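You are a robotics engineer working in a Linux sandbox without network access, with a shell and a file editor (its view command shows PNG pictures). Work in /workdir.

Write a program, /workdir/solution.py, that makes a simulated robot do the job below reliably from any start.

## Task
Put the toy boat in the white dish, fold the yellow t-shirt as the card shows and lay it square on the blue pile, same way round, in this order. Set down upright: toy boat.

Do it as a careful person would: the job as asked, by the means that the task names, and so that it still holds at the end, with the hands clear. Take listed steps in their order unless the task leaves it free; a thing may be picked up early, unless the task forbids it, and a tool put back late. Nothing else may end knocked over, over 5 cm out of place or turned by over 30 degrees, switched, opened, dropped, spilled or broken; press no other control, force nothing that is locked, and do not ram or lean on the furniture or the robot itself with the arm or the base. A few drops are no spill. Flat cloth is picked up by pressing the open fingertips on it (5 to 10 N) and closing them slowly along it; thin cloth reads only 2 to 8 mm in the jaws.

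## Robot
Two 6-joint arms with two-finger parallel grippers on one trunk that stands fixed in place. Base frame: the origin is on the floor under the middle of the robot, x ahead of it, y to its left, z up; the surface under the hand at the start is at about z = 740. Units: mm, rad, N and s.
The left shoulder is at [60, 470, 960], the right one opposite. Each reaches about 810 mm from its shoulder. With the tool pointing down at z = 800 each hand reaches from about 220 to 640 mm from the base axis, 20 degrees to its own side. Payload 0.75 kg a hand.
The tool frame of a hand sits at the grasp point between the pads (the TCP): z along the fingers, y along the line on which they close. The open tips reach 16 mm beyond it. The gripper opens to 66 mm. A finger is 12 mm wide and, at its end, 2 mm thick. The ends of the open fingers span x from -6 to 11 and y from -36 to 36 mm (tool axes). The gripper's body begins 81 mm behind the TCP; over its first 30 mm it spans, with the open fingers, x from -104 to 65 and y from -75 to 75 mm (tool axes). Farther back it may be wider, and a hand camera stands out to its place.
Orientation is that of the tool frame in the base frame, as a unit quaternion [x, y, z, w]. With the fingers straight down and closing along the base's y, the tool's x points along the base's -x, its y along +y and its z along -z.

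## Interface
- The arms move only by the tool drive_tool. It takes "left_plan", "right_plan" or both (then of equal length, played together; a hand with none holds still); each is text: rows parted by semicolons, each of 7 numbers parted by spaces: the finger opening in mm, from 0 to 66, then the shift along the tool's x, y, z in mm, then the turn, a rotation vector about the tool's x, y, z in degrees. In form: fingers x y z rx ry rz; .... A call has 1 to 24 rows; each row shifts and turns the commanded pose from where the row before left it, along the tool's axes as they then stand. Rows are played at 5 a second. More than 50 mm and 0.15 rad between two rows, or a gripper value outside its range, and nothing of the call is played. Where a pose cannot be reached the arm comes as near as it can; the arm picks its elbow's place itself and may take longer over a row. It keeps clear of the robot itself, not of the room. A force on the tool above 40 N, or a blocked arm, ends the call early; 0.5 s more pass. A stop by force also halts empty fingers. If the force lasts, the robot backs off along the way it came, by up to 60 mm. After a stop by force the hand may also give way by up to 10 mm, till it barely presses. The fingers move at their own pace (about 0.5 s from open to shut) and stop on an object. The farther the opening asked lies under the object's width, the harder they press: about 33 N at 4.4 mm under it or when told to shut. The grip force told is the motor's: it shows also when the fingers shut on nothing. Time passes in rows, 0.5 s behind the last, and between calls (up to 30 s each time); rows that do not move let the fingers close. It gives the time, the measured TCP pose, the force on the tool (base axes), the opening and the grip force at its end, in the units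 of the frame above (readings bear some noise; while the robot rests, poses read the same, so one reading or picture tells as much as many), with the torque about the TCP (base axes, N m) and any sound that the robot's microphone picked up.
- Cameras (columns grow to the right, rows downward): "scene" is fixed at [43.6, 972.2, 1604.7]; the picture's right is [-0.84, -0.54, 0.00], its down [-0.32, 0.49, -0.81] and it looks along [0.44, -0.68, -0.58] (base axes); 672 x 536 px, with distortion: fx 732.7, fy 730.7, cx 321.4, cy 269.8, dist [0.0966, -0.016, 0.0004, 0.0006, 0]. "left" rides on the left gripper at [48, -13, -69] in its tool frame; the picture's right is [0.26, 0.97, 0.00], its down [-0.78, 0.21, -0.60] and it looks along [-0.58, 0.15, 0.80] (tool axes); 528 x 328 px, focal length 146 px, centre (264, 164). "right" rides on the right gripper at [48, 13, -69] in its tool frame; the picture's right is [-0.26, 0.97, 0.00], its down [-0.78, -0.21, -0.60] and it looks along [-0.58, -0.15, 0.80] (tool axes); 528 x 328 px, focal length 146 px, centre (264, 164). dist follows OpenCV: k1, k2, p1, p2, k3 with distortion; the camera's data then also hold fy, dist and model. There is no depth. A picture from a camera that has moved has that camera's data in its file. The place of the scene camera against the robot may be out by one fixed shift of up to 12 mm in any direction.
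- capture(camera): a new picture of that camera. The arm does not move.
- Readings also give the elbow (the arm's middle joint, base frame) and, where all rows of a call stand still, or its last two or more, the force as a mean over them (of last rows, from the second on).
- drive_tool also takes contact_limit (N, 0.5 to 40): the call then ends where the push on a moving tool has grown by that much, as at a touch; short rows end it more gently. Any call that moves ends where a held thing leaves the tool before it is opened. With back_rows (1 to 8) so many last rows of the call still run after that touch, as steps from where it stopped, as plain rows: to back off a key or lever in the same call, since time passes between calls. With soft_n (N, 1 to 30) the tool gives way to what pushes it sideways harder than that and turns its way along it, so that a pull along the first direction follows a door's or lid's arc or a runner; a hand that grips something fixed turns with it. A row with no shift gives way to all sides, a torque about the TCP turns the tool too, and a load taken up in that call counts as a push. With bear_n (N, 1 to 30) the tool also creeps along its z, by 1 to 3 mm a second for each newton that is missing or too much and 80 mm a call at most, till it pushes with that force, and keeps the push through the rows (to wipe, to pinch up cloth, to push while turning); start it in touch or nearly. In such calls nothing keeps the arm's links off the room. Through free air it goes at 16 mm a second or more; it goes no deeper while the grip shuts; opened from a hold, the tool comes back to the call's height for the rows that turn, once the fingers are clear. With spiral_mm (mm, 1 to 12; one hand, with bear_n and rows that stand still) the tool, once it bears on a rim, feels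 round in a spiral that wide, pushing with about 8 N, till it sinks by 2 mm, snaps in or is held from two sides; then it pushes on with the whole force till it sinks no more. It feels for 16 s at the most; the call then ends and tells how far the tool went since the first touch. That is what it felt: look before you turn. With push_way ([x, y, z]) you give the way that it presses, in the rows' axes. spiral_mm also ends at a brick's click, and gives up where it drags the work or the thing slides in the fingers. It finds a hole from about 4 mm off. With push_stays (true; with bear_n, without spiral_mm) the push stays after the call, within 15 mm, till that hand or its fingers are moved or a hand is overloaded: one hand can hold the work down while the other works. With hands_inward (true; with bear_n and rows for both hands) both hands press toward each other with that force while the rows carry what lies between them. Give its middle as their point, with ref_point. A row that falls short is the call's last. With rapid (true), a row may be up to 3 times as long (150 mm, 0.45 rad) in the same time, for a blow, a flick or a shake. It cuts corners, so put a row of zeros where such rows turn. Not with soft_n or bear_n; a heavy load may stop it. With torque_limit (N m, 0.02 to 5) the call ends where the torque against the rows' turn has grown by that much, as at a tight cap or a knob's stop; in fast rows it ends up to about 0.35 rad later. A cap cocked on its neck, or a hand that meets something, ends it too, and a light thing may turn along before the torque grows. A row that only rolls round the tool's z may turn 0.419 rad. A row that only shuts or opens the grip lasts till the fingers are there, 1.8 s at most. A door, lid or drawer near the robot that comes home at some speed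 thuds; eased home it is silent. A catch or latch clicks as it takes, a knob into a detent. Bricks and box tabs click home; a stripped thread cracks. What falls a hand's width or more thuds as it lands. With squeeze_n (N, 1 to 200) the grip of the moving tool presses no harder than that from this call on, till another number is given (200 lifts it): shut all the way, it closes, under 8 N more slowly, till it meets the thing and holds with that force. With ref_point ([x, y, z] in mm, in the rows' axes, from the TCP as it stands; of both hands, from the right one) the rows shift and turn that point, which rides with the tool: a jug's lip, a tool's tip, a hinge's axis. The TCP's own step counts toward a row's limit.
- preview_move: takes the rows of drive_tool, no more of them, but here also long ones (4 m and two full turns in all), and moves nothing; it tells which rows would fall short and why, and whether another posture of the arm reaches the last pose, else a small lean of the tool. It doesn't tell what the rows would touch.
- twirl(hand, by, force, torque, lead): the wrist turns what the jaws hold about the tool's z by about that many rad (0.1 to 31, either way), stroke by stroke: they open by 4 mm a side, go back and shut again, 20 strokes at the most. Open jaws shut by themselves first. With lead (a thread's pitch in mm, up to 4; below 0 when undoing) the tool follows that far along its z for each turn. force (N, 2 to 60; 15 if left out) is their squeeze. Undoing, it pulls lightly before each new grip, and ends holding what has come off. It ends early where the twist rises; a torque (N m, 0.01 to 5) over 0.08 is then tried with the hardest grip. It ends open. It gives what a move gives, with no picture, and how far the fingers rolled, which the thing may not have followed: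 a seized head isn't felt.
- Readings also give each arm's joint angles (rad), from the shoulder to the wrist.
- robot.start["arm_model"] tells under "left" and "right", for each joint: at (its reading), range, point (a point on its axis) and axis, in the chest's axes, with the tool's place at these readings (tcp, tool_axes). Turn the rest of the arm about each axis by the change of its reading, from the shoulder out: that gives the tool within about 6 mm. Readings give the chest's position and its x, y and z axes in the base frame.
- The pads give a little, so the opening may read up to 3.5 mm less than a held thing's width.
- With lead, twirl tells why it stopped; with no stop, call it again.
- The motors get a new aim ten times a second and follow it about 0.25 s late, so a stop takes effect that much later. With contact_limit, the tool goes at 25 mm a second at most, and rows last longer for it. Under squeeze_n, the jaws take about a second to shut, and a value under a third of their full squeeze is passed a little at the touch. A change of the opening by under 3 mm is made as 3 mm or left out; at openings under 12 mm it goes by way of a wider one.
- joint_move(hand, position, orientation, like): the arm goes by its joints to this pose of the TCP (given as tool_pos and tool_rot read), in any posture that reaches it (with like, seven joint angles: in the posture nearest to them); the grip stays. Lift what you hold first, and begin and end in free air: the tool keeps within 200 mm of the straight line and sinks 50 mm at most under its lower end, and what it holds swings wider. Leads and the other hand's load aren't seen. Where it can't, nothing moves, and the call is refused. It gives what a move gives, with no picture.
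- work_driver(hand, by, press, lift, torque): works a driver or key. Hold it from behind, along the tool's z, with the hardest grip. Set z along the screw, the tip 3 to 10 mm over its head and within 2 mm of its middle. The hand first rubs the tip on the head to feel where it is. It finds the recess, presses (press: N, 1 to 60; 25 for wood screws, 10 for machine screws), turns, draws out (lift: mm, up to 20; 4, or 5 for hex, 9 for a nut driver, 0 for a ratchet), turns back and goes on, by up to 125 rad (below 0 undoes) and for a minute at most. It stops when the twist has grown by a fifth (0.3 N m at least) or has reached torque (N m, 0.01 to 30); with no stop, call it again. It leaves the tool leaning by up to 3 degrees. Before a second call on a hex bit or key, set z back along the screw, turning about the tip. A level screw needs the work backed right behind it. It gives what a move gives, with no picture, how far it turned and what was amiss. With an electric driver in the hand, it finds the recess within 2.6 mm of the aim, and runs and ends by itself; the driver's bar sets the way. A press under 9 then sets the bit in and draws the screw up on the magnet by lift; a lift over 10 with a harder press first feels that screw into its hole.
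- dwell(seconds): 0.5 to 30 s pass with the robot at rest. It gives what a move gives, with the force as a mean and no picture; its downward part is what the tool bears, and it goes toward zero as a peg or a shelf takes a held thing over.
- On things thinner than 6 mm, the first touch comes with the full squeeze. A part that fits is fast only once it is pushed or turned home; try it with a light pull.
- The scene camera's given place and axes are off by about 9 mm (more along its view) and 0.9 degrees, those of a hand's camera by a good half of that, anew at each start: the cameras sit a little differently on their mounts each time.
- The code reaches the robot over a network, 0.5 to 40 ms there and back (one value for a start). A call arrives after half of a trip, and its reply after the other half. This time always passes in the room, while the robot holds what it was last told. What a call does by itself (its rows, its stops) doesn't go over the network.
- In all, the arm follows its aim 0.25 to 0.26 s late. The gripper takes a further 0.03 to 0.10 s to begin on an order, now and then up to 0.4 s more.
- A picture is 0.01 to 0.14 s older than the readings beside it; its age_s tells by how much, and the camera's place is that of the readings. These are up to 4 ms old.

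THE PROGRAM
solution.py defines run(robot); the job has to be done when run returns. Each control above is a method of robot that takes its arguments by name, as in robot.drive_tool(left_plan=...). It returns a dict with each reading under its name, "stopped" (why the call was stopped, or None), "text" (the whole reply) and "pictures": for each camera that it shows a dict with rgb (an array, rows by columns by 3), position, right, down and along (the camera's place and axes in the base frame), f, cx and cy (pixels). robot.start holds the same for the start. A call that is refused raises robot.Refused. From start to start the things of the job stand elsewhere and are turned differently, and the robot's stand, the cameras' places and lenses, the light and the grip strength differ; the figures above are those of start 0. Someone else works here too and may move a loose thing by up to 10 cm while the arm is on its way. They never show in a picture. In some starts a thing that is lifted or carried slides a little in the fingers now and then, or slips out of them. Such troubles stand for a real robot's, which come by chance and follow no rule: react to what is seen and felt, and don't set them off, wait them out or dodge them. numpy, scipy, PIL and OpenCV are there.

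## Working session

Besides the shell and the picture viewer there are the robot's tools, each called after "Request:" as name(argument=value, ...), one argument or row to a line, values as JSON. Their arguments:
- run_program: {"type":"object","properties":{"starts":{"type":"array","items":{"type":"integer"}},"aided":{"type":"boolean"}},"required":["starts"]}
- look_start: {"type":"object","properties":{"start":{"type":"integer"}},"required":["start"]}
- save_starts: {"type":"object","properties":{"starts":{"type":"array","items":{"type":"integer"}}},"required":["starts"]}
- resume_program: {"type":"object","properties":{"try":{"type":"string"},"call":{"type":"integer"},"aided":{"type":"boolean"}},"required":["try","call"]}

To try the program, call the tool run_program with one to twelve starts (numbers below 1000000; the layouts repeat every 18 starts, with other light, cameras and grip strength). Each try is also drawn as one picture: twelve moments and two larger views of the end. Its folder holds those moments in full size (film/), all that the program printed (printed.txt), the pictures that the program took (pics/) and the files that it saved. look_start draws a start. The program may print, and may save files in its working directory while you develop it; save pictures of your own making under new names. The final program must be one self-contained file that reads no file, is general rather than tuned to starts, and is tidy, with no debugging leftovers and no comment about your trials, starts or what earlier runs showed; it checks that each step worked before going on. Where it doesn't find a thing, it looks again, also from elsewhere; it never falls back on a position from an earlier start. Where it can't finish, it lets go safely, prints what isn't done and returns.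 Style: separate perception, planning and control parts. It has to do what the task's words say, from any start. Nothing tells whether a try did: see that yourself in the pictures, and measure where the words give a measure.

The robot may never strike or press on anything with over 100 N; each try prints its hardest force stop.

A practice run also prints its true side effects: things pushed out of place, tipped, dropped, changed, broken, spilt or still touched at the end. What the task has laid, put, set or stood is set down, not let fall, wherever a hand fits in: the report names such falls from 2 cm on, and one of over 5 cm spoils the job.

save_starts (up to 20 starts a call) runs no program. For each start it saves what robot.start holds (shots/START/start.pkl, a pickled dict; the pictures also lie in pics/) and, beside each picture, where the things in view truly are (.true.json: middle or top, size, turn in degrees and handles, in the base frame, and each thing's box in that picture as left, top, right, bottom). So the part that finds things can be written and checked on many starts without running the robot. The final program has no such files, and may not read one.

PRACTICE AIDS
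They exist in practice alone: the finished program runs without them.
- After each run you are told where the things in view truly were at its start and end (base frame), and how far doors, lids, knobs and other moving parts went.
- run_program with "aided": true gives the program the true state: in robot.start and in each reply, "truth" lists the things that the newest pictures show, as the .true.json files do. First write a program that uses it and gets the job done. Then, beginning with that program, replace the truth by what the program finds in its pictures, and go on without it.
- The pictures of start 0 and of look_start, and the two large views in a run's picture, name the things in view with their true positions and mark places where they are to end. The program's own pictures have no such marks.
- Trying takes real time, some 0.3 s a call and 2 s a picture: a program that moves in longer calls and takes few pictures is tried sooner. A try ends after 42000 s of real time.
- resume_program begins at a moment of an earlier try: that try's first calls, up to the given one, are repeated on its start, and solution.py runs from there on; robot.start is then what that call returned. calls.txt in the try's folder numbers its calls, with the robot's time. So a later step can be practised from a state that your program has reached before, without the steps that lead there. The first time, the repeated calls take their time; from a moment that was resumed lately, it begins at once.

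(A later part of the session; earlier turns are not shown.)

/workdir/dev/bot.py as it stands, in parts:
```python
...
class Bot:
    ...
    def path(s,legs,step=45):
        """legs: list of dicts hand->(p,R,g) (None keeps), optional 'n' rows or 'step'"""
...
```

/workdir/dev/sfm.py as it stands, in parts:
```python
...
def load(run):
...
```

```bash
mkdir -p /workdir/dev/src && cd /workdir/dev/src && cat > p00_head.py <<'EOF'
"""Put the toy boat in the dish, then fold the yellow t-shirt and lay it on the blue pile.

Parts: geometry and kinematics, control, perception, planning, and the job's steps.
Lengths are in mm, angles in rad, positions in the robot's base frame.
"""
import itertools
from collections import namedtuple

import cv2
import numpy as np
from scipy import ndimage
from scipy.optimize import least_squares
from scipy.spatial import cKDTree
from scipy.spatial.transform import Rotation

HANDS = ("left", "right")
TABLE_Z = 740.0
UP = np.array([0.0, 0.0, 1.0])


class Trouble(Exception):
    """A step of the job could not be done."""


EOF
cat > p10_kin.py <<'EOF'
# ======================================================================================
# Geometry and kinematics
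# ======================================================================================

SHOULDER = {"left": np.array([60.0, 470.0, 960.0]), "right": np.array([60.0, -470.0, 960.0])}
MIRROR = {"left": -1.0, "right": 1.0}
UPPER_ARM = np.array([60.0, 0.0, 300.0])
FOREARM = 300.0
WRIST_TO_TCP = 199.7
TCP_TO_TIP = 16.0
JOINT_LOW = np.array([-3.05, -1.81, 0.2, -3.05, -1.83, -3.05])
JOINT_HIGH = np.array([3.05, 1.22, 3.10, 3.05, 2.19, 3.05])

Pose = namedtuple("Pose", "p R")


def other(hand):
    return "left" if hand == "right" else "right"


def norm(v):
    return np.linalg.norm(v, axis=-1)


def unit(v):
    v = np.asarray(v, float)
    return v / np.maximum(norm(v), 1e-9)[..., None]


def wrap(angle):
    return (angle + np.pi) % (2 * np.pi) - np.pi


def heading(v):
    return np.arctan2(v[1], v[0])


def direction(angle):
    return np.array([np.cos(angle), np.sin(angle)])


def left_of(v):
    return np.array([-v[1], v[0]])


def at_height(xy, z):
    xy = np.asarray(xy, float)[..., :2]
    return np.concatenate([xy, np.full(xy.shape[:-1] + (1,), z)], axis=-1)


def rot_y(angle):
    c, s = np.cos(angle), np.sin(angle)
    return np.array([[c, 0, s], [0, 1, 0], [-s, 0, c]])


def rot_z(angle):
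    c, s = np.cos(angle), np.sin(angle)
    return np.array([[c, -s, 0], [s, c, 0], [0, 0, 1]])


def turned(points, angle):
    return np.asarray(points, float) @ rot_z(angle)[:2, :2].T


def from_rotvec(vector):
    return Rotation.from_rotvec(vector).as_matrix()


def to_rotvec(matrix):
    return Rotation.from_matrix(matrix).as_rotvec()


def blend(a, b, t):
    return Pose(a.p + (b.p - a.p) * t, a.R @ from_rotvec(to_rotvec(a.R.T @ b.R) * t))


def tool_axes(yaw, lean=0.0, toward=None):
    """Fingers down and closing across `yaw`, then leaned to point toward an azimuth."""
    toward = yaw if toward is None else toward
    axis = np.array([np.sin(toward), -np.cos(toward), 0.0])
    return from_rotvec(axis * lean) @ rot_z(yaw) @ np.diag([-1.0, 1.0, -1.0])


def tip_pose(tip, axes):
    """The tool pose that has the middle between the fingertips at `tip`."""
    return Pose(np.asarray(tip, float) - axes[:, 2] * TCP_TO_TIP, axes)


def tip_of(pose):
    return pose.p + pose.R[:, 2] * TCP_TO_TIP


def forward(hand, q):
    sign = MIRROR[hand]
    upper = rot_z(sign * q[0]) @ rot_y(q[1])
    fore = upper @ rot_y(q[2])
    axes = fore @ rot_z(sign * q[3]) @ rot_y(q[4]) @ rot_z(sign * q[5])
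    wrist = SHOULDER[hand] + upper @ UPPER_ARM + fore[:, 2] * FOREARM
    return Pose(wrist + axes[:, 2] * WRIST_TO_TCP, axes)


def inverse(hand, pose):
    """Joint angles with the elbow up and the wrist bent down; None when out of reach."""
    sign, upper = MIRROR[hand], norm(UPPER_ARM)
    crank = np.arctan2(UPPER_ARM[0], UPPER_ARM[2])
    wrist = pose.p - pose.R[:, 2] * WRIST_TO_TCP - SHOULDER[hand]
    span = norm(wrist)
    if not 60 < span < upper + FOREARM:
        return None
    swing = heading(wrist)
    rise = np.arccos((upper ** 2 + span ** 2 - FOREARM ** 2) / (2 * upper * span))
    shoulder = np.arctan2(norm(wrist[:2]), wrist[2]) - rise - crank
    elbow = np.arccos((span ** 2 - upper ** 2 - FOREARM ** 2) / (2 * upper * FOREARM)) + crank
    rest = (rot_z(swing) @ rot_y(shoulder + elbow)).T @ pose.R
    return np.array([sign * swing, shoulder, elbow, sign * np.arctan2(rest[1, 2], rest[0, 2]),
                     np.arccos(np.clip(rest[2, 2], -1, 1)), sign * np.arctan2(rest[2, 1], -rest[2, 0])])


def reachable(hand, pose):
    """Whether the arm takes this pose well inside its limits and away from singular postures."""
    q = inverse(hand, pose)
    return bool(q is not None and np.all(q > JOINT_LOW + 0.1) and np.all(q < JOINT_HIGH - 0.1)
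                and q[2] > 0.5 and q[4] > 0.25 and abs(q[3]) < 1.9)


def azimuth(hand, point):
    return heading(np.asarray(point)[:2] - SHOULDER[hand][:2])


EOF
cat > p20_control.py <<'EOF'
# ======================================================================================
# Control
# ======================================================================================

OPEN, SHUT = 66.0, 0.0
ROWS_PER_CALL = 24
ROW_TURN = 0.135

Leg = namedtuple("Leg", "poses grips step rows", defaults=({}, {}, 44.0, 1))


class Arms:
    """Moves both hands to true poses.

    The robot takes steps relative to its last command, so that command is tracked here.
    `offset` holds the calibrated errors of the joint readings, `push` what is added to
    the commanded joints to overcome their friction.
    """

    def __init__(self, robot):
        self.robot = robot
        self.offset = {hand: np.zeros(6) for hand in HANDS}
        self.push = {hand: np.zeros(6) for hand in HANDS}
        self.grip = {hand: OPEN for hand in HANDS}
        self.read, self.opening, self.force = {}, {}, {}
        self._note(robot.start)
        self.command = dict(self.read)
        self.goal = dict(self.read)

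    def _note(self, reply):
        self.time = reply["time_s"]
        for hand in HANDS:
            axes = Rotation.from_quat(reply[hand + "_tool_rot"]).as_matrix()
            self.read[hand] = Pose(np.array(reply[hand + "_tool_pos"], float), axes)
            self.opening[hand] = reply[hand + "_opening"]
            self.force[hand] = np.array(reply[hand + "_wrist_force"], float)

    def _shifted(self, hand, pose, change):
        q = inverse(hand, pose)
        return pose if q is None else forward(hand, q + change)

    def pose(self, hand):
        """Where the tool truly is."""
        return self._shifted(hand, self.read[hand], self.offset[hand])

    def tip(self, hand):
        return tip_of(self.pose(hand))

    def set_offsets(self, offset):
        self.offset = offset
        self.goal = {hand: self._shifted(hand, self.command[hand], offset[hand] - self.push[hand])
                     for hand in HANDS}

    def _row(self, hand, pose, grip):
        last = self.command[hand]
        aim = self._shifted(hand, pose, self.push[hand] - self.offset[hand])
        shift = np.round(last.R.T @ (aim.p - last.p), 2)
        turn = np.round(np.degrees(to_rotvec(last.R.T @ aim.R)), 3)
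        self.command[hand] = Pose(last.p + last.R @ shift, last.R @ from_rotvec(np.radians(turn)))
        return "%.1f %.2f %.2f %.2f %.3f %.3f %.3f" % (grip, *shift, *turn)

    def _interpolate(self, legs):
        """One (poses, grips) pair for each row."""
        rows, poses, grips = [], dict(self.goal), dict(self.grip)
        for leg in legs:
            ends, end_grips = {**poses, **leg.poses}, {**grips, **leg.grips}
            turn_step = ROW_TURN * (3 if leg.step > 50 else 1)
            count = leg.rows
            for hand in leg.poses:
                count = max(count, norm(ends[hand].p - poses[hand].p) / leg.step,
                            norm(to_rotvec(poses[hand].R.T @ ends[hand].R)) / turn_step)
            count = int(np.ceil(count))
            for t in np.arange(1, count + 1) / count:
                rows.append(({h: blend(poses[h], ends[h], t) for h in HANDS},
                             {h: grips[h] + (end_grips[h] - grips[h]) * t for h in HANDS}))
            poses, grips = ends, end_grips
        return rows

    def move(self, *legs, **options):
        """Plays the legs one after the other; False if the robot stopped on the way."""
        hands = [h for h in HANDS if any(h in leg.poses or h in leg.grips for leg in legs)]
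        rows = self._interpolate(legs)
        if any(leg.step > 50 for leg in legs):
            options["rapid"] = True
        for first in range(0, len(rows), ROWS_PER_CALL):
            part = rows[first:first + ROWS_PER_CALL]
            plans = {hand + "_plan": ";".join(self._row(hand, poses[hand], grips[hand]) for poses, grips in part)
                     for hand in hands}
            reply = self.robot.drive_tool(**plans, **options)
            self._note(reply)
            self.goal, self.grip = part[-1]
            if reply["stopped"]:
                for hand in hands:
                    self._restart_from_reading(hand)
                return False
        return True

    def _restart_from_reading(self, hand):
        self.command[hand] = self.read[hand]
        self.goal[hand] = self.pose(hand)
        self.push[hand] = np.zeros(6)

    def go(self, poses, step=44.0):
        """A straight move that ends at rest."""
        return self.move(Leg(poses, step=step), Leg())

    def anchor(self, hand, pose):
        """A move in free air to an absolute pose, which makes the tracked command exact."""
        aim = self._shifted(hand, pose, -self.offset[hand])
        self._note(self.robot.joint_move(hand=hand, position=aim.p.tolist(),
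                                         orientation=Rotation.from_matrix(aim.R).as_quat().tolist()))
        self.command[hand], self.goal[hand], self.push[hand] = aim, pose, np.zeros(6)

    def settle(self, hands, tolerance=2.0, tries=3):
        """Works off what friction leaves between the goal and the true fingertips."""
        for _ in range(tries):
            off = [h for h in hands if norm(self.tip(h) - tip_of(self.goal[h])) > tolerance]
            if not off:
                return
            for hand in off:
                error = inverse(hand, self.goal[hand]) - inverse(hand, self.pose(hand))
                self.push[hand] = np.clip(self.push[hand] + error, -0.035, 0.035)
            self.move(Leg({hand: self.goal[hand] for hand in off}))

    def capture(self, hand):
        return Shot(hand, self.robot.capture(camera=hand)["pictures"][hand], self.read[hand], self.opening[hand])


EOF
cat > p30_calib.py <<'EOF'
# ======================================================================================
# Perception: cameras and their calibration
# ======================================================================================

class Shot:
    """A picture of a hand's camera, with the readings at which it was taken."""

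    def __init__(self, hand, picture, tool, opening):
        self.hand, self.opening = hand, opening
        self.rgb = np.asarray(picture["rgb"])
        self.focal = picture["f"]
        self.centre = np.array([picture["cx"], picture["cy"]]) - 0.5
        self.joints = inverse(hand, tool)
        axes = Rotation.from_matrix(np.array([picture[k] for k in ("right", "down", "along")]).T).as_matrix()
        self.mount = Pose(tool.R.T @ (picture["position"] - tool.p), tool.R.T @ axes)
        self.place(np.zeros(12))

    def place(self, errors):
        """Sets the camera's pose from six joint offsets and the mount's shift and turn."""
        tool = forward(self.hand, self.joints + errors[:6])
        self.position = tool.p + tool.R @ (self.mount.p + errors[6:9])
        self.axes = tool.R @ from_rotvec(errors[9:]) @ self.mount.R
        return self

    def local_rays(self, pixels):
        return unit(at_height((np.asarray(pixels, float) - self.centre) / self.focal, 1.0))

    def rays(self, pixels):
        return self.local_rays(pixels) @ self.axes.T

    def on_plane(self, pixels, z):
        rays = self.rays(pixels)
        return self.position + rays * ((z - self.position[2]) / np.minimum(rays[..., 2:], -1e-3))

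    def project(self, points):
        local = (points - self.position) @ self.axes
        depth = local[..., 2:]
        return np.where(depth > 5, local[..., :2] / np.maximum(depth, 5) * self.focal + self.centre, -1e4)


def features(shot):
    """SIFT points of the room, as pixels and descriptors; the black robot is left out."""
    top = shot.rgb.max(axis=2).astype(int)
    black = ((top < 45) & (top - shot.rgb.min(axis=2) < 10)).astype(np.uint8)
    free = 1 - cv2.dilate(cv2.morphologyEx(black, cv2.MORPH_OPEN, np.ones((7, 7))), np.ones((11, 11)))
    grey = cv2.resize(cv2.cvtColor(shot.rgb, cv2.COLOR_RGB2GRAY), None, fx=1.5, fy=1.5,
                      interpolation=cv2.INTER_CUBIC)
    sift = cv2.SIFT_create(1200, contrastThreshold=0.02, enable_precise_upscale=True)
    points, words = sift.detectAndCompute(grey, cv2.resize(free, grey.shape[::-1]))
    if len(points) < 2:
        return np.zeros((0, 2)), np.zeros((0, 128), np.float32)
    pixels = (np.array([point.pt for point in points]) + 0.5) / 1.5 - 0.5
    return pixels, np.sqrt(words / np.maximum(words.sum(axis=1, keepdims=True), 1))


class Matches:
    """Points of the room that were recognised in two pictures each."""

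    def __init__(self, shots):
        self.shots = shots
        found = [features(shot) for shot in shots]
        index, rays = [], []
        for a, b in itertools.combinations(range(len(shots)), 2):
            (pixels_a, words_a), (pixels_b, words_b) = found[a], found[b]
            if min(len(words_a), len(words_b)) < 2 or norm(shots[a].position - shots[b].position) < 30:
                continue
            gap = 2 - 2 * words_a @ words_b.T
            best, least = gap.argmin(axis=1), np.partition(gap, 1, axis=1)
            keep = (least[:, 0] < 0.6 * least[:, 1]) & (gap.argmin(axis=0)[best] == np.arange(len(best)))
            index.append(np.tile([a, b], (keep.sum(), 1)))
            rays.append(np.stack([shots[a].local_rays(pixels_a[keep]),
                                  shots[b].local_rays(pixels_b[best[keep]])], axis=1))
        self.index, self.local = np.concatenate(index), np.concatenate(rays)

    def _lines(self):
        positions = np.array([shot.position for shot in self.shots])[self.index]
        axes = np.array([shot.axes for shot in self.shots])[self.index]
        return positions, np.einsum("nkij,nkj->nki", axes, self.local)

    def misses(self):
        """The angle by which the two rays of each match pass each other."""
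        positions, rays = self._lines()
        normals = np.cross(unit(positions[:, 1] - positions[:, 0])[:, None], rays)
        return (normals[:, 0] * rays[:, 1]).sum(axis=1) / np.sqrt((normals ** 2).sum(axis=(1, 2)) + 1e-4)

    def points(self):
        """Where the rays of the good, well separated matches cross."""
        positions, rays = self._lines()
        normal = np.cross(rays[:, 0], rays[:, 1])
        across = np.cross(positions[:, 1] - positions[:, 0], rays[:, 1])
        along = (across * normal).sum(axis=1) / np.maximum(norm(normal) ** 2, 1e-9)
        keep = (np.abs(self.misses()) < 0.003) & (norm(normal) > 0.15) & (along > 50)
        return (positions[:, 0] + rays[:, 0] * along[:, None])[keep]


ERROR_SPREAD = np.array([0.017, 0.006, 0.006, 0.05, 0.035, 0.025, 3.5, 3.5, 3.5, 0.008, 0.008, 0.008])


def calibrate(matches):
    """Each arm's joint offsets and camera mount, such that the matched rays meet."""
    def errors_of(x):
        return dict(zip(HANDS, x.reshape(2, -1) * ERROR_SPREAD))

    def misses(x):
        errors = errors_of(x)
        for shot in matches.shots:
            shot.place(errors[shot.hand])
        return matches.misses()

    x = np.zeros(2 * len(ERROR_SPREAD))
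    for scale in np.geomspace(0.05, 0.0015, 16).tolist() + [0.0015] * 4:
        miss = misses(x)
        slope = np.array([(misses(x + step) - miss) / 1e-3 for step in np.eye(len(x)) * 1e-3]).T
        weight = 0.15 / scale ** 2 / (1 + (miss / scale) ** 2) ** 2
        x -= np.linalg.solve((slope.T * weight) @ slope + np.eye(len(x)), slope.T @ (weight * miss) + x)
    return errors_of(x), int(np.sum(np.abs(misses(x)) < 0.003))


EOF
cd .. && cat > build.py <<'EOF'
import glob,re,sys
src=''.join(open(f).read() for f in sorted(glob.glob('/workdir/dev/src/p*.py')))
open('/workdir/dev/core.py','w').write(src)
final=''.join(l for l in src.splitlines(True) if '#DBG' not in l).rstrip()+'\n'
open('/workdir/dev/final.py','w').write(final)
EOF
python3 build.py; cat > tcal.py <<'EOF'
import pickle,glob,time,sys
from core import *
np.set_printoptions(precision=2,suppress=True,linewidth=220)
import sfm
for st in range(4):
    V,L=sfm.load(f'../runs/003_start{st}')
    Vt=pickle.load(open(f'../runs/003_start{st}/sfm.pkl','rb'))[0]
    V=[v for v in V if v['cam']!='scene']
    for sub in (V,V[:18],V[18:36]):
        t=time.time()
        S=[Shot(v['cam'],dict(v,rgb=cv2.imread(v['file'])[...,::-1].copy()),Pose(v['p'],v['R']),0) for v in sub]
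        M=Matches(S); t1=time.time(); E,n=calibrate(M)
        out=[]
        for h in HANDS:
            q=inverse(h,Pose(np.array([400,-MIRROR[h]*150,760.]),tool_axes(0)))
            out.append(tip_of(forward(h,q+E[h][:6]))-tip_of(forward(h,q)))
        print(st,len(M.index),n,'t %.1f %.1f'%(t1-t,time.time()-t1),'tip',*out)
        for h in HANDS: print('      ',np.degrees(E[h][:6]),E[h][6:9],np.degrees(E[h][9:]))
EOF
export OMP_NUM_THREADS=1 OPENBLAS_NUM_THREADS=1; python3 tcal.py
```

```text
0 35414 16402 t 21.7 8.1 tip [-1.71  6.88 -0.36] [-0.05  4.52 -0.95]
       [-0.58  0.26 -0.4   0.29  2.08 -1.02] [ 3.3  -3.25 -9.57] [0.31 0.63 0.14]
       [ 0.97  0.18 -0.12 -1.63 -0.76 -3.03] [10.92  0.91 -5.92] [ 0.48  0.43 -0.27]
0 6208 3811 t 5.0 1.6 tip [-2.13  7.08  0.14] [-0.1   4.2  -0.71]
       [-0.6   0.11 -0.24  0.38  2.03 -1.01] [ 2.9  -3.26 -7.3 ] [0.27 0.51 0.14]
       [ 0.95  0.11 -0.02 -1.64 -0.8  -3.03] [11.14  0.77 -5.07] [ 0.49  0.43 -0.28]
0 3426 1241 t 4.4 1.1 tip [-2.43  4.97  1.94] [ 2.05  1.62 -1.03]
       [-0.35 -0.15 -0.15  0.29  1.82 -0.96] [ 2.12 -0.35 -2.98] [0.12 0.57 0.09]
       [ 0.52  0.14 -0.01 -1.58 -0.79 -3.05] [10.74  0.81 -5.65] [ 0.47  0.36 -0.28]
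1 24977 12470 t 14.4 5.3 tip [-0.91  3.77 -0.27] [-2.36  0.12  1.45]
       [ 0.32  0.03  0.02 -1.61  0.81 -0.47] [-6.74  1.96  6.39] [-0.12  0.27  0.04]
       [-1.   -0.15  0.    3.39  0.65  2.02] [1.6  0.6  2.77] [-0.2   0.51  0.21]
1 4739 3261 t 3.2 1.0 tip [-0.33  4.17  0.44] [-2.14  1.07  2.48]
       [ 0.25 -0.06  0.03 -1.66  0.85 -0.5 ] [-5.93  1.81  5.04] [-0.15  0.24  0.05]
       [-0.93 -0.25 -0.06  3.39  0.65  2.03] [1.34 0.59 2.43] [-0.18  0.56  0.2 ]
1 2285 828 t 2.9 0.8 tip [-0.77  3.66 -0.18] [-2.8   0.74  1.62]
       [ 0.31  0.08 -0.1  -1.59  0.94 -0.46] [-5.42  2.08  6.1 ] [-0.13  0.07  0.04]
       [-0.91 -0.13 -0.09  3.4   0.77  1.95] [2.34 0.63 2.24] [-0.16  0.37  0.2 ]
2 30557 14350 t 23.6 7.4 tip [ 0.7  -2.05  1.25] [ 0.7  -2.26  1.17]
       [-1.05 -0.   -0.25  3.33  0.04 -0.5 ] [-1.51 -4.69  3.47] [0.17 0.19 0.12]
       [-1.14 -0.06 -0.13  2.47  0.63 -1.69] [ 6.35  3.4  -4.29] [ 0.75 -0.96 -0.21]
2 4824 2962 t 4.9 1.5 tip [ 0.75 -1.54  1.45] [ 0.46 -1.65  1.94]
       [-1.08 -0.03 -0.24  3.28  0.14 -0.47] [-1.03 -4.84  2.74] [0.21 0.13 0.12]
       [-1.08 -0.17 -0.11  2.5   0.63 -1.73] [ 6.4   2.74 -4.25] [ 0.73 -0.93 -0.19]
2 3158 1326 t 4.3 1.1 tip [ 0.49 -1.65  0.75] [ 0.3  -2.23  0.66]
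       [-1.06  0.03 -0.2   3.3   0.02 -0.51] [-0.87 -3.99  3.22] [0.26 0.15 0.11]
       [-1.1  -0.02 -0.1   2.44  0.59 -1.74] [ 6.26  2.75 -3.62] [ 0.65 -0.99 -0.19]
3 34299 17865 t 17.6 8.3 tip [-4.95  1.39 -0.46] [ -6.35 -10.35  -1.03]
       [-0.63  0.14 -0.12  2.54  1.34  0.98] [-1.57 -1.57  3.88] [ 0.29  0.03 -0.07]
       [-1.67  0.12  0.15  3.37  2.79  0.7 ] [-5.18  3.38  2.82] [-0.06  0.16 -0.01]
3 5332 3272 t 3.9 1.5 tip [-5.08  1.81 -0.02] [-6.88 -9.84 -0.03]
       [-0.64  0.05 -0.04  2.5   1.39  0.89] [-0.68 -1.37  2.74] [ 0.29 -0.01 -0.07]
       [-1.59 -0.07  0.27  3.41  2.76  0.67] [-5.34  3.13  2.43] [-0.05  0.2   0.  ]
3 3782 1922 t 3.8 1.1 tip [-5.11  0.99  0.42] [-6.41 -8.79 -0.38]
       [-0.56  0.02 -0.1   2.47  1.38  0.98] [-1.39 -1.07  3.47] [ 0.34 -0.04 -0.08]
       [-1.52  0.14 -0.06  3.37  2.9   0.64] [-4.48  2.03  2.92] [-0.1   0.09  0.02]
```

```bash
cd /workdir/dev; sed -i 's/0.025, 3.5, 3.5, 3.5, 0.008/0.025, 4.5, 4.5, 4.5, 0.008/' src/p30_calib.py
cat > src/p60_job.py <<'EOF'
# ======================================================================================
# The job
# ======================================================================================

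# x, distance to the hand's own side, z, then yaw, lean and its azimuth in degrees inward
SURVEY_VIEWS = [(330, 170, 1090, 0, 8, 0), (400, 170, 1090, 10, 35, 10), (340, 160, 960, -30, 35, -5),
                (460, 190, 970, 45, 25, 50), (400, 320, 1100, 55, 35, 60), (310, 290, 990, 85, 25, 40),
                (400, 350, 950, 15, 35, 45), (340, 410, 1110, 0, 15, 0), (450, 250, 1060, -25, 25, 10)]


def survey_pose(hand, view):
    x, side, z, *angles = view
    yaw, lean, toward = np.radians(angles)
    return Pose(np.array([x, -MIRROR[hand] * side, z], float),
                tool_axes(MIRROR[hand] * yaw, lean, MIRROR[hand] * toward))
EOF
cat > harness.py <<'EOF'
import os,sys,time,pickle,json
os.environ['OMP_NUM_THREADS']=os.environ['OPENBLAS_NUM_THREADS']='1'
import numpy as np, cv2
cv2.setNumThreads(1)
np.set_printoptions(precision=1,suppress=True,linewidth=220)
class Spy:
    def __init__(s,robot):
        s._r=robot; s.start=robot.start; s.Refused=robot.Refused; s.n=0; s.t0=time.time(); s.t=robot.start.get('time_s',0)
        s.truth={}; s._truth(robot.start); s.f=open('calls.log','w',buffering=1); s.limit=1e9
        sys.stdout=open('out.txt','w',buffering=1)
        s.no=int(os.getcwd().split('start')[-1].split('_')[0])
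    def _truth(s,r):
        seen=set()
        for t in r.get('truth',[]):
            k=t['name']+('_top' if 'top' in t else '')
            if k=='folded blue t-shirt' and t['centre'][2]<760: continue
            s.truth[k]=t
    def __getattr__(s,name):
        f=getattr(s._r,name)
        def g(**kw):
            if time.time()-s.t0>s.limit: raise SystemExit
            r=f(**kw); s.n+=1; s._truth(r); s.t=r.get('time_s',s.t); s.last=r
            s.f.write(json.dumps(dict(n=s.n,name=name,real=round(time.time()-s.t0,1),kw=kw,r={k:v for k,v in r.items() if k not in('pictures','text','truth')},shirt=s.truth.get('yellow t-shirt') if name=='capture' else None))+'\n')
            if r.get('stopped'): s.say('STOPPED',r['stopped'])
            return r
        return g
    def say(s,*a): print(f'[{s.n} t={s.t} r={time.time()-s.t0:.0f}]',*a)
EOF
python3 build.py; python3 -c "
from core import *
np.set_printoptions(precision=2,suppress=True)
for v in SURVEY_VIEWS:
    P=survey_pose('left',v); print(reachable('left',P),inverse('left',P))"
cat > /workdir/solution.py <<'EOF'
import sys; sys.path.insert(0,'/workdir/dev')
from harness import *
from core import *
def run(robot):
    R=Spy(robot); A=Arms(R)
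    for h in HANDS: A.anchor(h,survey_pose(h,SURVEY_VIEWS[0]))
    R.say('anchored',*[A.read[h].p-A.command[h].p for h in HANDS])
    S=[]
    for v in SURVEY_VIEWS:
        A.go({h:survey_pose(h,v) for h in HANDS}); S+=[A.capture(h) for h in HANDS]
    M=Matches(S); E,n=calibrate(M); A.set_offsets({h:E[h][:6] for h in HANDS})
    R.say('cal',n,*[(np.degrees(E[h][:6]),E[h][6:9]) for h in HANDS])
    pickle.dump((S,E,M.points(),R.truth),open('survey.pkl','wb'))
    h='right'
    def st(tag): R.say(tag,'tip-goal',A.tip(h)-tip_of(A.goal[h]),'dq',(inverse(h,A.goal[h])-inverse(h,A.pose(h)))*1000,'push',A.push[h]*1000,'F',A.force[h],'o',A.opening[h])
    def P(x,y,z,yaw=0,lean=0,tow=None): return tip_pose([x,y,z],tool_axes(np.radians(yaw),np.radians(lean),None if tow is None else np.radians(tow)))
    k=R.no%4
    if R.no==4: return
    A.go({h:P(400,-400,860)}); st('go')
    if k==0:
        for p in (P(450,-420,780),P(350,-350,790,40,30),P(360,-365,770,40,30)):
            A.push[h]*=0; A.go({h:p}); st('go')
            for i in range(4): A.settle([h],0.3,1); st('  settle')
    if k==1:
        for p in ((450,-420,0,0),(350,-350,40,30),(550,-350,0,40)):
            A.go({h:P(*p[:2],770,*p[2:])}); A.settle([h]); st('hover')
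            for z in (745,735,728,720): A.move(Leg({h:P(*p[:2],z,*p[2:])})); st('  z %d'%z)
            A.move(Leg({h:P(*p[:2],790,*p[2:])})); A.push[h]*=0
    if k==2:
        A.move(Leg(grips={h:0})); st('shut')
        A.move(Leg(grips={h:40})); st('open 40')
        p=A.goal[h]; A.move(Leg({h:Pose(p.p+[0,0,1],p.R)},{h:0},rows=5)); st('shut in 5 rows w shift')
        A.move(Leg(grips={h:40})); A.move(Leg(grips={h:0}),squeeze_n=30); st('squeeze 30')
        A.move(Leg(grips={h:40})); A.move(Leg(grips={h:0}),squeeze_n=7); st('squeeze 7')
        A.move(Leg(grips={h:40}),squeeze_n=200)
        A.go({h:P(400,-400,765)}); A.move(Leg({h:P(400,-400,700)}),contact_limit=8); st('contact'); print(R.last['text'][:300])
        A.go({h:P(400,-400,800)}); st('after contact')
        A.go({h:P(400,-400,765)}); A.move(Leg({h:P(400,-400,660)},step=15)); st('force'); print(R.last['text'][:300])
        A.go({h:P(400,-400,800)}); st('after force')
    if k==3:
        A.go({h:P(400,-560,900)}); A.go({h:P(400,-1100,900)}); st('over'); print({k:v for k,v in R.last.items() if 'short' in k or 'note' in k})
        A.go({h:P(400,-560,900)}); st('back')
        A.anchor(h,P(350,-200,950))
        for d in (110,90,70,50):
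            A.go({h:P(350,-d,950),'left':P(350,d,950)}); st('near %d'%d); print([(k,v) for k,v in R.last.items() if isinstance(v,str) and k!='text'])
        A.go({h:P(350,-200,950),'left':P(350,200,950)}); st('apart')
EOF
```

```text
True [ 0.89  0.09  1.36 -0.11  1.6   0.88]
True [ 0.89  0.    1.59 -0.43  1.1   0.82]
True [ 1.09  0.1   1.92 -0.69  0.99  1.96]
True [ 0.56  0.21  1.67  0.17  0.86 -0.32]
True [ 0.18 -0.24  1.82  0.49  1.19 -0.88]
True [ 0.6  -0.4   2.27  0.06  0.84 -0.92]
True [ 0.15 -0.19  2.29  0.63  0.62 -0.55]
True [ 0.26 -0.4   1.82 -0.07  1.46  0.26]
True [ 0.59  0.03  1.59 -0.19  1.12  1.08]
```

Request:
run_program(
  starts=[0,1,2,3,4,5,6,7,8,9,10,11],
  aided=true,
)

```text
start 0: the program ran to its end; ended at 39 s after 45 calls; force stops 0; side effects: none; picture: runs/005_start0/film.png
truly, at the start (base frame, mm): toy boat middle [544.0, -12.0, 757.0], turned -153.0 degrees; white dish top [562.0, 216.0, 745.0], turned -91.0 degrees; yellow t-shirt middle [347.0, -12.0, 768.0], its own corners (two of the hem, then the upper outer ends) [[291.0, 22.0, 742.0], [296.0, -70.0, 742.0], [319.0, -104.0, 741.0], [326.0, 79.0, 741.0]], the middle of its top edge [439.0, -57.0, 742.0], 21% lying open; folded blue t-shirt middle [356.0, 272.0, 771.0], turned -77.0 degrees; folded blue t-shirt middle [358.0, 270.0, 750.0], turned -80.0 degrees; white dish middle [562.0, 216.0, 751.0], turned -91.0 degrees
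truly, at the end (base frame, mm): toy boat middle [544.0, -12.0, 757.0], turned -153.0 degrees; white dish top [562.0, 216.0, 745.0], turned -91.0 degrees; yellow t-shirt middle [347.0, -12.0, 768.0], its own corners (two of the hem, then the upper outer ends) [[291.0, 22.0, 742.0], [296.0, -70.0, 742.0], [319.0, -104.0, 741.0], [326.0, 79.0, 741.0]], the middle of its top edge [439.0, -57.0, 742.0], 21% lying open; folded blue t-shirt middle [356.0, 272.0, 771.0], turned -77.0 degrees; folded blue t-shirt middle [358.0, 270.0, 750.0], turned -80.0 degrees; white dish middle [562.0, 216.0, 751.0], turned -91.0 degrees

start 1: the program ran to its end; ended at 47 s after 54 calls; force stops 5, the hardest at 53 N; side effects: none; picture: runs/005_start1/film.png
truly, at the start (base frame, mm): toy boat middle [510.0, -177.0, 757.0], turned 29.0 degrees; white dish top [571.0, 226.0, 745.0], turned -113.0 degrees; yellow t-shirt middle [418.0, -13.0, 768.0], its own corners (two of the hem, then the upper outer ends) [[352.0, -5.0, 742.0], [395.0, -87.0, 742.0], [429.0, -109.0, 741.0], [361.0, 61.0, 741.0]], the middle of its top edge [519.0, -17.0, 742.0], 20% lying open; folded blue t-shirt middle [344.0, 288.0, 771.0], turned -94.0 degrees; folded blue t-shirt middle [342.0, 276.0, 750.0], turned -96.0 degrees; white dish middle [571.0, 226.0, 751.0], turned -113.0 degrees
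truly, at the end (base frame, mm): toy boat middle [510.0, -177.0, 757.0], turned 29.0 degrees; white dish top [571.0, 226.0, 745.0], turned -113.0 degrees; yellow t-shirt middle [418.0, -13.0, 768.0], its own corners (two of the hem, then the upper outer ends) [[352.0, -5.0, 742.0], [395.0, -87.0, 742.0], [429.0, -109.0, 741.0], [361.0, 61.0, 741.0]], the middle of its top edge [519.0, -17.0, 742.0], 20% lying open; folded blue t-shirt middle [344.0, 288.0, 771.0], turned -94.0 degrees; folded blue t-shirt middle [342.0, 276.0, 750.0], turned -96.0 degrees; white dish middle [571.0, 226.0, 751.0], turned -113.0 degrees

start 2: the program ran to its end; ended at 44 s after 44 calls; force stops 1, the hardest at 56 N; side effects: none; picture: runs/005_start2/film.png
truly, at the start (base frame, mm): toy boat middle [470.0, -258.0, 757.0], turned 90.0 degrees; white dish top [627.0, 130.0, 745.0], turned -109.0 degrees; yellow t-shirt middle [367.0, -85.0, 768.0], its own corners (two of the hem, then the upper outer ends) [[309.0, -55.0, 742.0], [319.0, -146.0, 742.0], [343.0, -179.0, 741.0], [341.0, 5.0, 741.0]], the middle of its top edge [461.0, -126.0, 742.0], 20% lying open; folded blue t-shirt middle [360.0, 198.0, 771.0], turned -80.0 degrees; folded blue t-shirt middle [362.0, 196.0, 750.0], turned -82.0 degrees; white dish middle [627.0, 130.0, 751.0], turned -109.0 degrees
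truly, at the end (base frame, mm): toy boat middle [470.0, -258.0, 757.0], turned 90.0 degrees; white dish top [627.0, 130.0, 745.0], turned -109.0 degrees; yellow t-shirt middle [367.0, -85.0, 768.0], its own corners (two of the hem, then the upper outer ends) [[309.0, -55.0, 742.0], [319.0, -146.0, 742.0], [343.0, -179.0, 741.0], [341.0, 5.0, 741.0]], the middle of its top edge [461.0, -126.0, 742.0], 20% lying open; folded blue t-shirt middle [360.0, 198.0, 771.0], turned -80.0 degrees; folded blue t-shirt middle [362.0, 196.0, 750.0], turned -82.0 degrees; white dish middle [627.0, 130.0, 751.0], turned -109.0 degrees

start 3: the program crashed; ended at 29 s after 32 calls; force stops 0; side effects: none; picture: runs/005_start3/film.png
truly, at the start (base frame, mm): toy boat middle [537.0, -186.0, 757.0], turned 161.0 degrees; white dish top [529.0, 100.0, 745.0], turned -86.0 degrees; yellow t-shirt middle [341.0, -30.0, 768.0], its own corners (two of the hem, then the upper outer ends) [[278.0, -13.0, 742.0], [308.0, -100.0, 742.0], [338.0, -127.0, 741.0], [296.0, 52.0, 741.0]], the middle of its top edge [441.0, -49.0, 742.0], 20% lying open; folded blue t-shirt middle [320.0, 261.0, 771.0], turned -92.0 degrees; folded blue t-shirt middle [318.0, 251.0, 750.0], turned -94.0 degrees; white dish middle [529.0, 100.0, 751.0], turned -86.0 degrees; folding card middle [754.0, -13.0, 872.0], turned -83.0 degrees
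truly, at the end (base frame, mm): toy boat middle [537.0, -186.0, 757.0], turned 161.0 degrees; white dish top [529.0, 100.0, 745.0], turned -86.0 degrees; yellow t-shirt middle [341.0, -30.0, 768.0], its own corners (two of the hem, then the upper outer ends) [[278.0, -13.0, 742.0], [308.0, -100.0, 742.0], [338.0, -127.0, 741.0], [296.0, 52.0, 741.0]], the middle of its top edge [441.0, -49.0, 742.0], 20% lying open; folded blue t-shirt middle [320.0, 261.0, 771.0], turned -92.0 degrees; folded blue t-shirt middle [318.0, 251.0, 750.0], turned -94.0 degrees; white dish middle [529.0, 100.0, 751.0], turned -86.0 degrees
Traceback (most recent call last):
  File "solution.py", line 41, in run
    A.go({h:P(400,-560,900)}); A.go({h:P(400,-1100,900)}); st('over'); print({k:v for k,v in R.last.items() if 'short' in k or 'note' in k})
                                                           ~~^^^^^^^^
  File "solution.py", line 15, in st
    def st(tag): R.say(tag,'tip-goal',A.tip(h)-tip_of(A.goal[h]),'dq',(inverse(h,A.goal[h])-inverse(h,A.pose(h)))*1000,'push',A.push[h]*1000,'F',A.force[h],'o',A.opening[h])
                                                                       ~~~~~~~~~~~~~~~~~~~~^~~~~~~~~~~~~~~~~~~~~
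TypeError: unsupported operand type(s) for -: 'NoneType' and 'float'

start 4: the program ran to its end; ended at 19 s after 29 calls; force stops 0; side effects: none; picture: runs/005_start4/film.png
truly, at the start (base frame, mm): toy boat middle [478.0, -294.0, 757.0], turned 48.0 degrees; white dish top [644.0, -90.0, 745.0], turned -106.0 degrees; yellow t-shirt middle [288.0, -103.0, 768.0], its own corners (two of the hem, then the upper outer ends) [[265.0, -41.0, 742.0], [211.0, -115.0, 742.0], [207.0, -156.0, 741.0], [329.0, -19.0, 741.0]], the middle of its top edge [329.0, -196.0, 742.0], 21% lying open; folded blue t-shirt middle [547.0, 131.0, 771.0], turned -133.0 degrees; folded blue t-shirt middle [540.0, 125.0, 750.0], turned -136.0 degrees; folding card middle [712.0, -322.0, 872.0], turned -131.0 degrees; white dish middle [644.0, -90.0, 751.0], turned -106.0 degrees
truly, at the end (base frame, mm): toy boat middle [478.0, -294.0, 757.0], turned 48.0 degrees; white dish top [644.0, -90.0, 745.0], turned -106.0 degrees; yellow t-shirt middle [288.0, -103.0, 768.0], its own corners (two of the hem, then the upper outer ends) [[265.0, -41.0, 742.0], [211.0, -115.0, 742.0], [207.0, -156.0, 741.0], [329.0, -19.0, 741.0]], the middle of its top edge [329.0, -196.0, 742.0], 21% lying open; folded blue t-shirt middle [547.0, 131.0, 771.0], turned -133.0 degrees; folded blue t-shirt middle [540.0, 125.0, 750.0], turned -136.0 degrees; folding card middle [712.0, -322.0, 872.0], turned -131.0 degrees; white dish middle [644.0, -90.0, 751.0], turned -106.0 degrees

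start 5: the program ran to its end; ended at 47 s after 56 calls; force stops 4, the hardest at 63 N; side effects: none; picture: runs/005_start5/film.png
truly, at the start (base frame, mm): toy boat middle [421.0, -201.0, 757.0], turned -129.0 degrees; white dish top [651.0, 177.0, 745.0], turned -124.0 degrees; yellow t-shirt middle [362.0, -39.0, 768.0], its own corners (two of the hem, then the upper outer ends) [[301.0, -14.0, 742.0], [320.0, -104.0, 742.0], [347.0, -134.0, 741.0], [327.0, 48.0, 741.0]], the middle of its top edge [459.0, -70.0, 742.0], 20% lying open; folded blue t-shirt middle [342.0, 315.0, 771.0], turned -92.0 degrees; folded blue t-shirt middle [341.0, 305.0, 750.0], turned -94.0 degrees; white dish middle [651.0, 177.0, 751.0], turned -124.0 degrees
truly, at the end (base frame, mm): toy boat middle [421.0, -201.0, 757.0], turned -129.0 degrees; white dish top [651.0, 177.0, 745.0], turned -124.0 degrees; yellow t-shirt middle [362.0, -39.0, 768.0], its own corners (two of the hem, then the upper outer ends) [[301.0, -14.0, 742.0], [320.0, -104.0, 742.0], [347.0, -134.0, 741.0], [327.0, 48.0, 741.0]], the middle of its top edge [459.0, -70.0, 742.0], 20% lying open; folded blue t-shirt middle [342.0, 315.0, 771.0], turned -92.0 degrees; folded blue t-shirt middle [341.0, 305.0, 750.0], turned -94.0 degrees; white dish middle [651.0, 177.0, 751.0], turned -124.0 degrees

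start 6: the program ran to its end; ended at 43 s after 44 calls; force stops 1, the hardest at 40 N; side effects: none; picture: runs/005_start6/film.png
truly, at the start (base frame, mm): toy boat middle [507.0, -210.0, 757.0], turned 146.0 degrees; white dish top [580.0, 152.0, 745.0], turned -73.0 degrees; yellow t-shirt middle [397.0, -60.0, 768.0], its own corners (two of the hem, then the upper outer ends) [[341.0, -26.0, 742.0], [346.0, -118.0, 742.0], [369.0, -152.0, 741.0], [376.0, 31.0, 741.0]], the middle of its top edge [489.0, -105.0, 742.0], 20% lying open; folded blue t-shirt middle [350.0, 206.0, 771.0], turned -94.0 degrees; folded blue t-shirt middle [348.0, 194.0, 750.0], turned -96.0 degrees
truly, at the end (base frame, mm): white dish top [580.0, 152.0, 745.0], turned -73.0 degrees; yellow t-shirt middle [397.0, -60.0, 768.0], its own corners (two of the hem, then the upper outer ends) [[341.0, -26.0, 742.0], [346.0, -118.0, 742.0], [369.0, -152.0, 741.0], [376.0, 31.0, 741.0]], the middle of its top edge [489.0, -105.0, 742.0], 20% lying open; folded blue t-shirt middle [350.0, 206.0, 771.0], turned -94.0 degrees; folded blue t-shirt middle [348.0, 194.0, 750.0], turned -96.0 degrees; white dish middle [580.0, 152.0, 751.0], turned -73.0 degrees

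start 7: the program crashed; ended at 30 s after 32 calls; force stops 0; side effects: none; picture: runs/005_start7/film.png
truly, at the start (base frame, mm): toy boat middle [415.0, -81.0, 757.0], turned -151.0 degrees; white dish top [664.0, 261.0, 745.0], turned -88.0 degrees; yellow t-shirt middle [339.0, 81.0, 768.0], its own corners (two of the hem, then the upper outer ends) [[286.0, 119.0, 742.0], [284.0, 27.0, 742.0], [303.0, -9.0, 741.0], [325.0, 173.0, 741.0]], the middle of its top edge [426.0, 29.0, 742.0], 21% lying open; folded blue t-shirt middle [396.0, 371.0, 771.0], turned -107.0 degrees; folded blue t-shirt middle [391.0, 363.0, 750.0], turned -110.0 degrees; white dish middle [664.0, 261.0, 751.0], turned -88.0 degrees
truly, at the end (base frame, mm): toy boat middle [415.0, -81.0, 757.0], turned -151.0 degrees; white dish top [664.0, 261.0, 745.0], turned -88.0 degrees; yellow t-shirt middle [339.0, 81.0, 768.0], its own corners (two of the hem, then the upper outer ends) [[286.0, 119.0, 742.0], [284.0, 27.0, 742.0], [303.0, -9.0, 741.0], [325.0, 173.0, 741.0]], the middle of its top edge [426.0, 29.0, 742.0], 21% lying open; folded blue t-shirt middle [396.0, 371.0, 771.0], turned -107.0 degrees; folded blue t-shirt middle [391.0, 363.0, 750.0], turned -110.0 degrees; white dish middle [664.0, 261.0, 751.0], turned -88.0 degrees
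Traceback (most recent call last):
  File "solution.py", line 41, in run
    A.go({h:P(400,-560,900)}); A.go({h:P(400,-1100,900)}); st('over'); print({k:v for k,v in R.last.items() if 'short' in k or 'note' in k})
                                                           ~~^^^^^^^^
  File "solution.py", line 15, in st
    def st(tag): R.say(tag,'tip-goal',A.tip(h)-tip_of(A.goal[h]),'dq',(inverse(h,A.goal[h])-inverse(h,A.pose(h)))*1000,'push',A.push[h]*1000,'F',A.force[h],'o',A.opening[h])
                                                                       ~~~~~~~~~~~~~~~~~~~~^~~~~~~~~~~~~~~~~~~~~
TypeError: unsupported operand type(s) for -: 'NoneType' and 'float'

start 8: the program ran to its end; ended at 39 s after 45 calls; force stops 0; side effects: none; picture: runs/005_start8/film.png
truly, at the start (base frame, mm): toy boat middle [555.0, -153.0, 757.0], turned 97.0 degrees; white dish top [600.0, 291.0, 745.0], turned -94.0 degrees; yellow t-shirt middle [389.0, 104.0, 768.0], its own corners (two of the hem, then the upper outer ends) [[323.0, 110.0, 742.0], [368.0, 30.0, 742.0], [402.0, 9.0, 741.0], [330.0, 177.0, 741.0]], the middle of its top edge [490.0, 102.0, 742.0], 20% lying open; folded blue t-shirt middle [395.0, 403.0, 771.0], turned -99.0 degrees; folded blue t-shirt middle [392.0, 389.0, 750.0], turned -102.0 degrees; white dish middle [600.0, 291.0, 751.0], turned -94.0 degrees
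truly, at the end (base frame, mm): toy boat middle [555.0, -153.0, 757.0], turned 97.0 degrees; white dish top [600.0, 291.0, 745.0], turned -94.0 degrees; yellow t-shirt middle [389.0, 104.0, 768.0], its own corners (two of the hem, then the upper outer ends) [[323.0, 110.0, 742.0], [368.0, 30.0, 742.0], [402.0, 9.0, 741.0], [330.0, 177.0, 741.0]], the middle of its top edge [490.0, 102.0, 742.0], 20% lying open; folded blue t-shirt middle [395.0, 403.0, 771.0], turned -99.0 degrees; folded blue t-shirt middle [392.0, 389.0, 750.0], turned -102.0 degrees; white dish middle [600.0, 291.0, 751.0], turned -94.0 degrees; folding card middle [829.0, 201.0, 872.0], turned -97.0 degrees

start 9: the program ran to its end; ended at 47 s after 55 calls; force stops 4, the hardest at 62 N; side effects: none; picture: runs/005_start9/film.png
truly, at the start (base frame, mm): toy boat middle [483.0, -72.0, 757.0], turned -88.0 degrees; white dish top [596.0, 211.0, 745.0], turned -121.0 degrees; yellow t-shirt middle [426.0, 55.0, 768.0], its own corners (two of the hem, then the upper outer ends) [[362.0, 68.0, 742.0], [397.0, -17.0, 742.0], [429.0, -41.0, 741.0], [375.0, 134.0, 741.0]], the middle of its top edge [527.0, 43.0, 742.0], 20% lying open; folded blue t-shirt middle [354.0, 308.0, 771.0], turned -90.0 degrees; folded blue t-shirt middle [353.0, 298.0, 750.0], turned -93.0 degrees; white dish middle [596.0, 211.0, 751.0], turned -121.0 degrees
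truly, at the end (base frame, mm): toy boat middle [483.0, -72.0, 757.0], turned -88.0 degrees; white dish top [596.0, 211.0, 745.0], turned -121.0 degrees; yellow t-shirt middle [426.0, 55.0, 768.0], its own corners (two of the hem, then the upper outer ends) [[362.0, 68.0, 742.0], [397.0, -17.0, 742.0], [429.0, -41.0, 741.0], [375.0, 134.0, 741.0]], the middle of its top edge [527.0, 43.0, 742.0], 20% lying open; folded blue t-shirt middle [354.0, 308.0, 771.0], turned -90.0 degrees; folded blue t-shirt middle [353.0, 298.0, 750.0], turned -93.0 degrees; white dish middle [596.0, 211.0, 751.0], turned -121.0 degrees

start 10: the program ran to its end; ended at 43 s after 44 calls; force stops 1, the hardest at 50 N; side effects: none; picture: runs/005_start10/film.png
truly, at the start (base frame, mm): toy boat middle [411.0, -225.0, 757.0], turned -130.0 degrees; white dish top [568.0, 261.0, 745.0], turned -85.0 degrees; yellow t-shirt middle [402.0, 19.0, 768.0], its own corners (two of the hem, then the upper outer ends) [[340.0, 39.0, 742.0], [366.0, -49.0, 742.0], [395.0, -77.0, 741.0], [361.0, 103.0, 741.0]], the middle of its top edge [501.0, -4.0, 742.0], 20% lying open; folded blue t-shirt middle [360.0, 293.0, 771.0], turned -85.0 degrees; folded blue t-shirt middle [362.0, 287.0, 750.0], turned -88.0 degrees; white dish middle [568.0, 261.0, 751.0], turned -85.0 degrees
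truly, at the end (base frame, mm): toy boat middle [411.0, -225.0, 757.0], turned -130.0 degrees; white dish top [568.0, 261.0, 745.0], turned -85.0 degrees; yellow t-shirt middle [402.0, 19.0, 768.0], its own corners (two of the hem, then the upper outer ends) [[340.0, 39.0, 742.0], [366.0, -49.0, 742.0], [395.0, -77.0, 741.0], [361.0, 103.0, 741.0]], the middle of its top edge [501.0, -4.0, 742.0], 20% lying open; folded blue t-shirt middle [360.0, 293.0, 771.0], turned -85.0 degrees; folded blue t-shirt middle [362.0, 287.0, 750.0], turned -88.0 degrees; white dish middle [568.0, 261.0, 751.0], turned -85.0 degrees

start 11: the program crashed; ended at 28 s after 32 calls; force stops 0; side effects: none; picture: runs/005_start11/film.png
truly, at the start (base frame, mm): toy boat middle [503.0, -167.0, 757.0], turned 130.0 degrees; white dish top [570.0, 132.0, 745.0], turned -58.0 degrees; yellow t-shirt middle [413.0, 27.0, 768.0], its own corners (two of the hem, then the upper outer ends) [[348.0, 20.0, 742.0], [407.0, -50.0, 742.0], [445.0, -64.0, 741.0], [342.0, 87.0, 741.0]], the middle of its top edge [513.0, 45.0, 742.0], 20% lying open; folded blue t-shirt middle [347.0, 306.0, 771.0], turned -90.0 degrees; folded blue t-shirt middle [346.0, 297.0, 750.0], turned -93.0 degrees; white dish middle [570.0, 132.0, 751.0], turned -58.0 degrees
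truly, at the end (base frame, mm): toy boat middle [503.0, -167.0, 757.0], turned 130.0 degrees; white dish top [570.0, 132.0, 745.0], turned -58.0 degrees; yellow t-shirt middle [413.0, 27.0, 768.0], its own corners (two of the hem, then the upper outer ends) [[348.0, 20.0, 742.0], [407.0, -50.0, 742.0], [445.0, -64.0, 741.0], [342.0, 87.0, 741.0]], the middle of its top edge [513.0, 45.0, 742.0], 20% lying open; folded blue t-shirt middle [347.0, 306.0, 771.0], turned -90.0 degrees; folded blue t-shirt middle [346.0, 297.0, 750.0], turned -93.0 degrees; white dish middle [570.0, 132.0, 751.0], turned -58.0 degrees
Traceback (most recent call last):
  File "solution.py", line 41, in run
    A.go({h:P(400,-560,900)}); A.go({h:P(400,-1100,900)}); st('over'); print({k:v for k,v in R.last.items() if 'short' in k or 'note' in k})
                                                           ~~^^^^^^^^
  File "solution.py", line 15, in st
    def st(tag): R.say(tag,'tip-goal',A.tip(h)-tip_of(A.goal[h]),'dq',(inverse(h,A.goal[h])-inverse(h,A.pose(h)))*1000,'push',A.push[h]*1000,'F',A.force[h],'o',A.opening[h])
                                                                       ~~~~~~~~~~~~~~~~~~~~^~~~~~~~~~~~~~~~~~~~~
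TypeError: unsupported operand type(s) for -: 'NoneType' and 'float'
```

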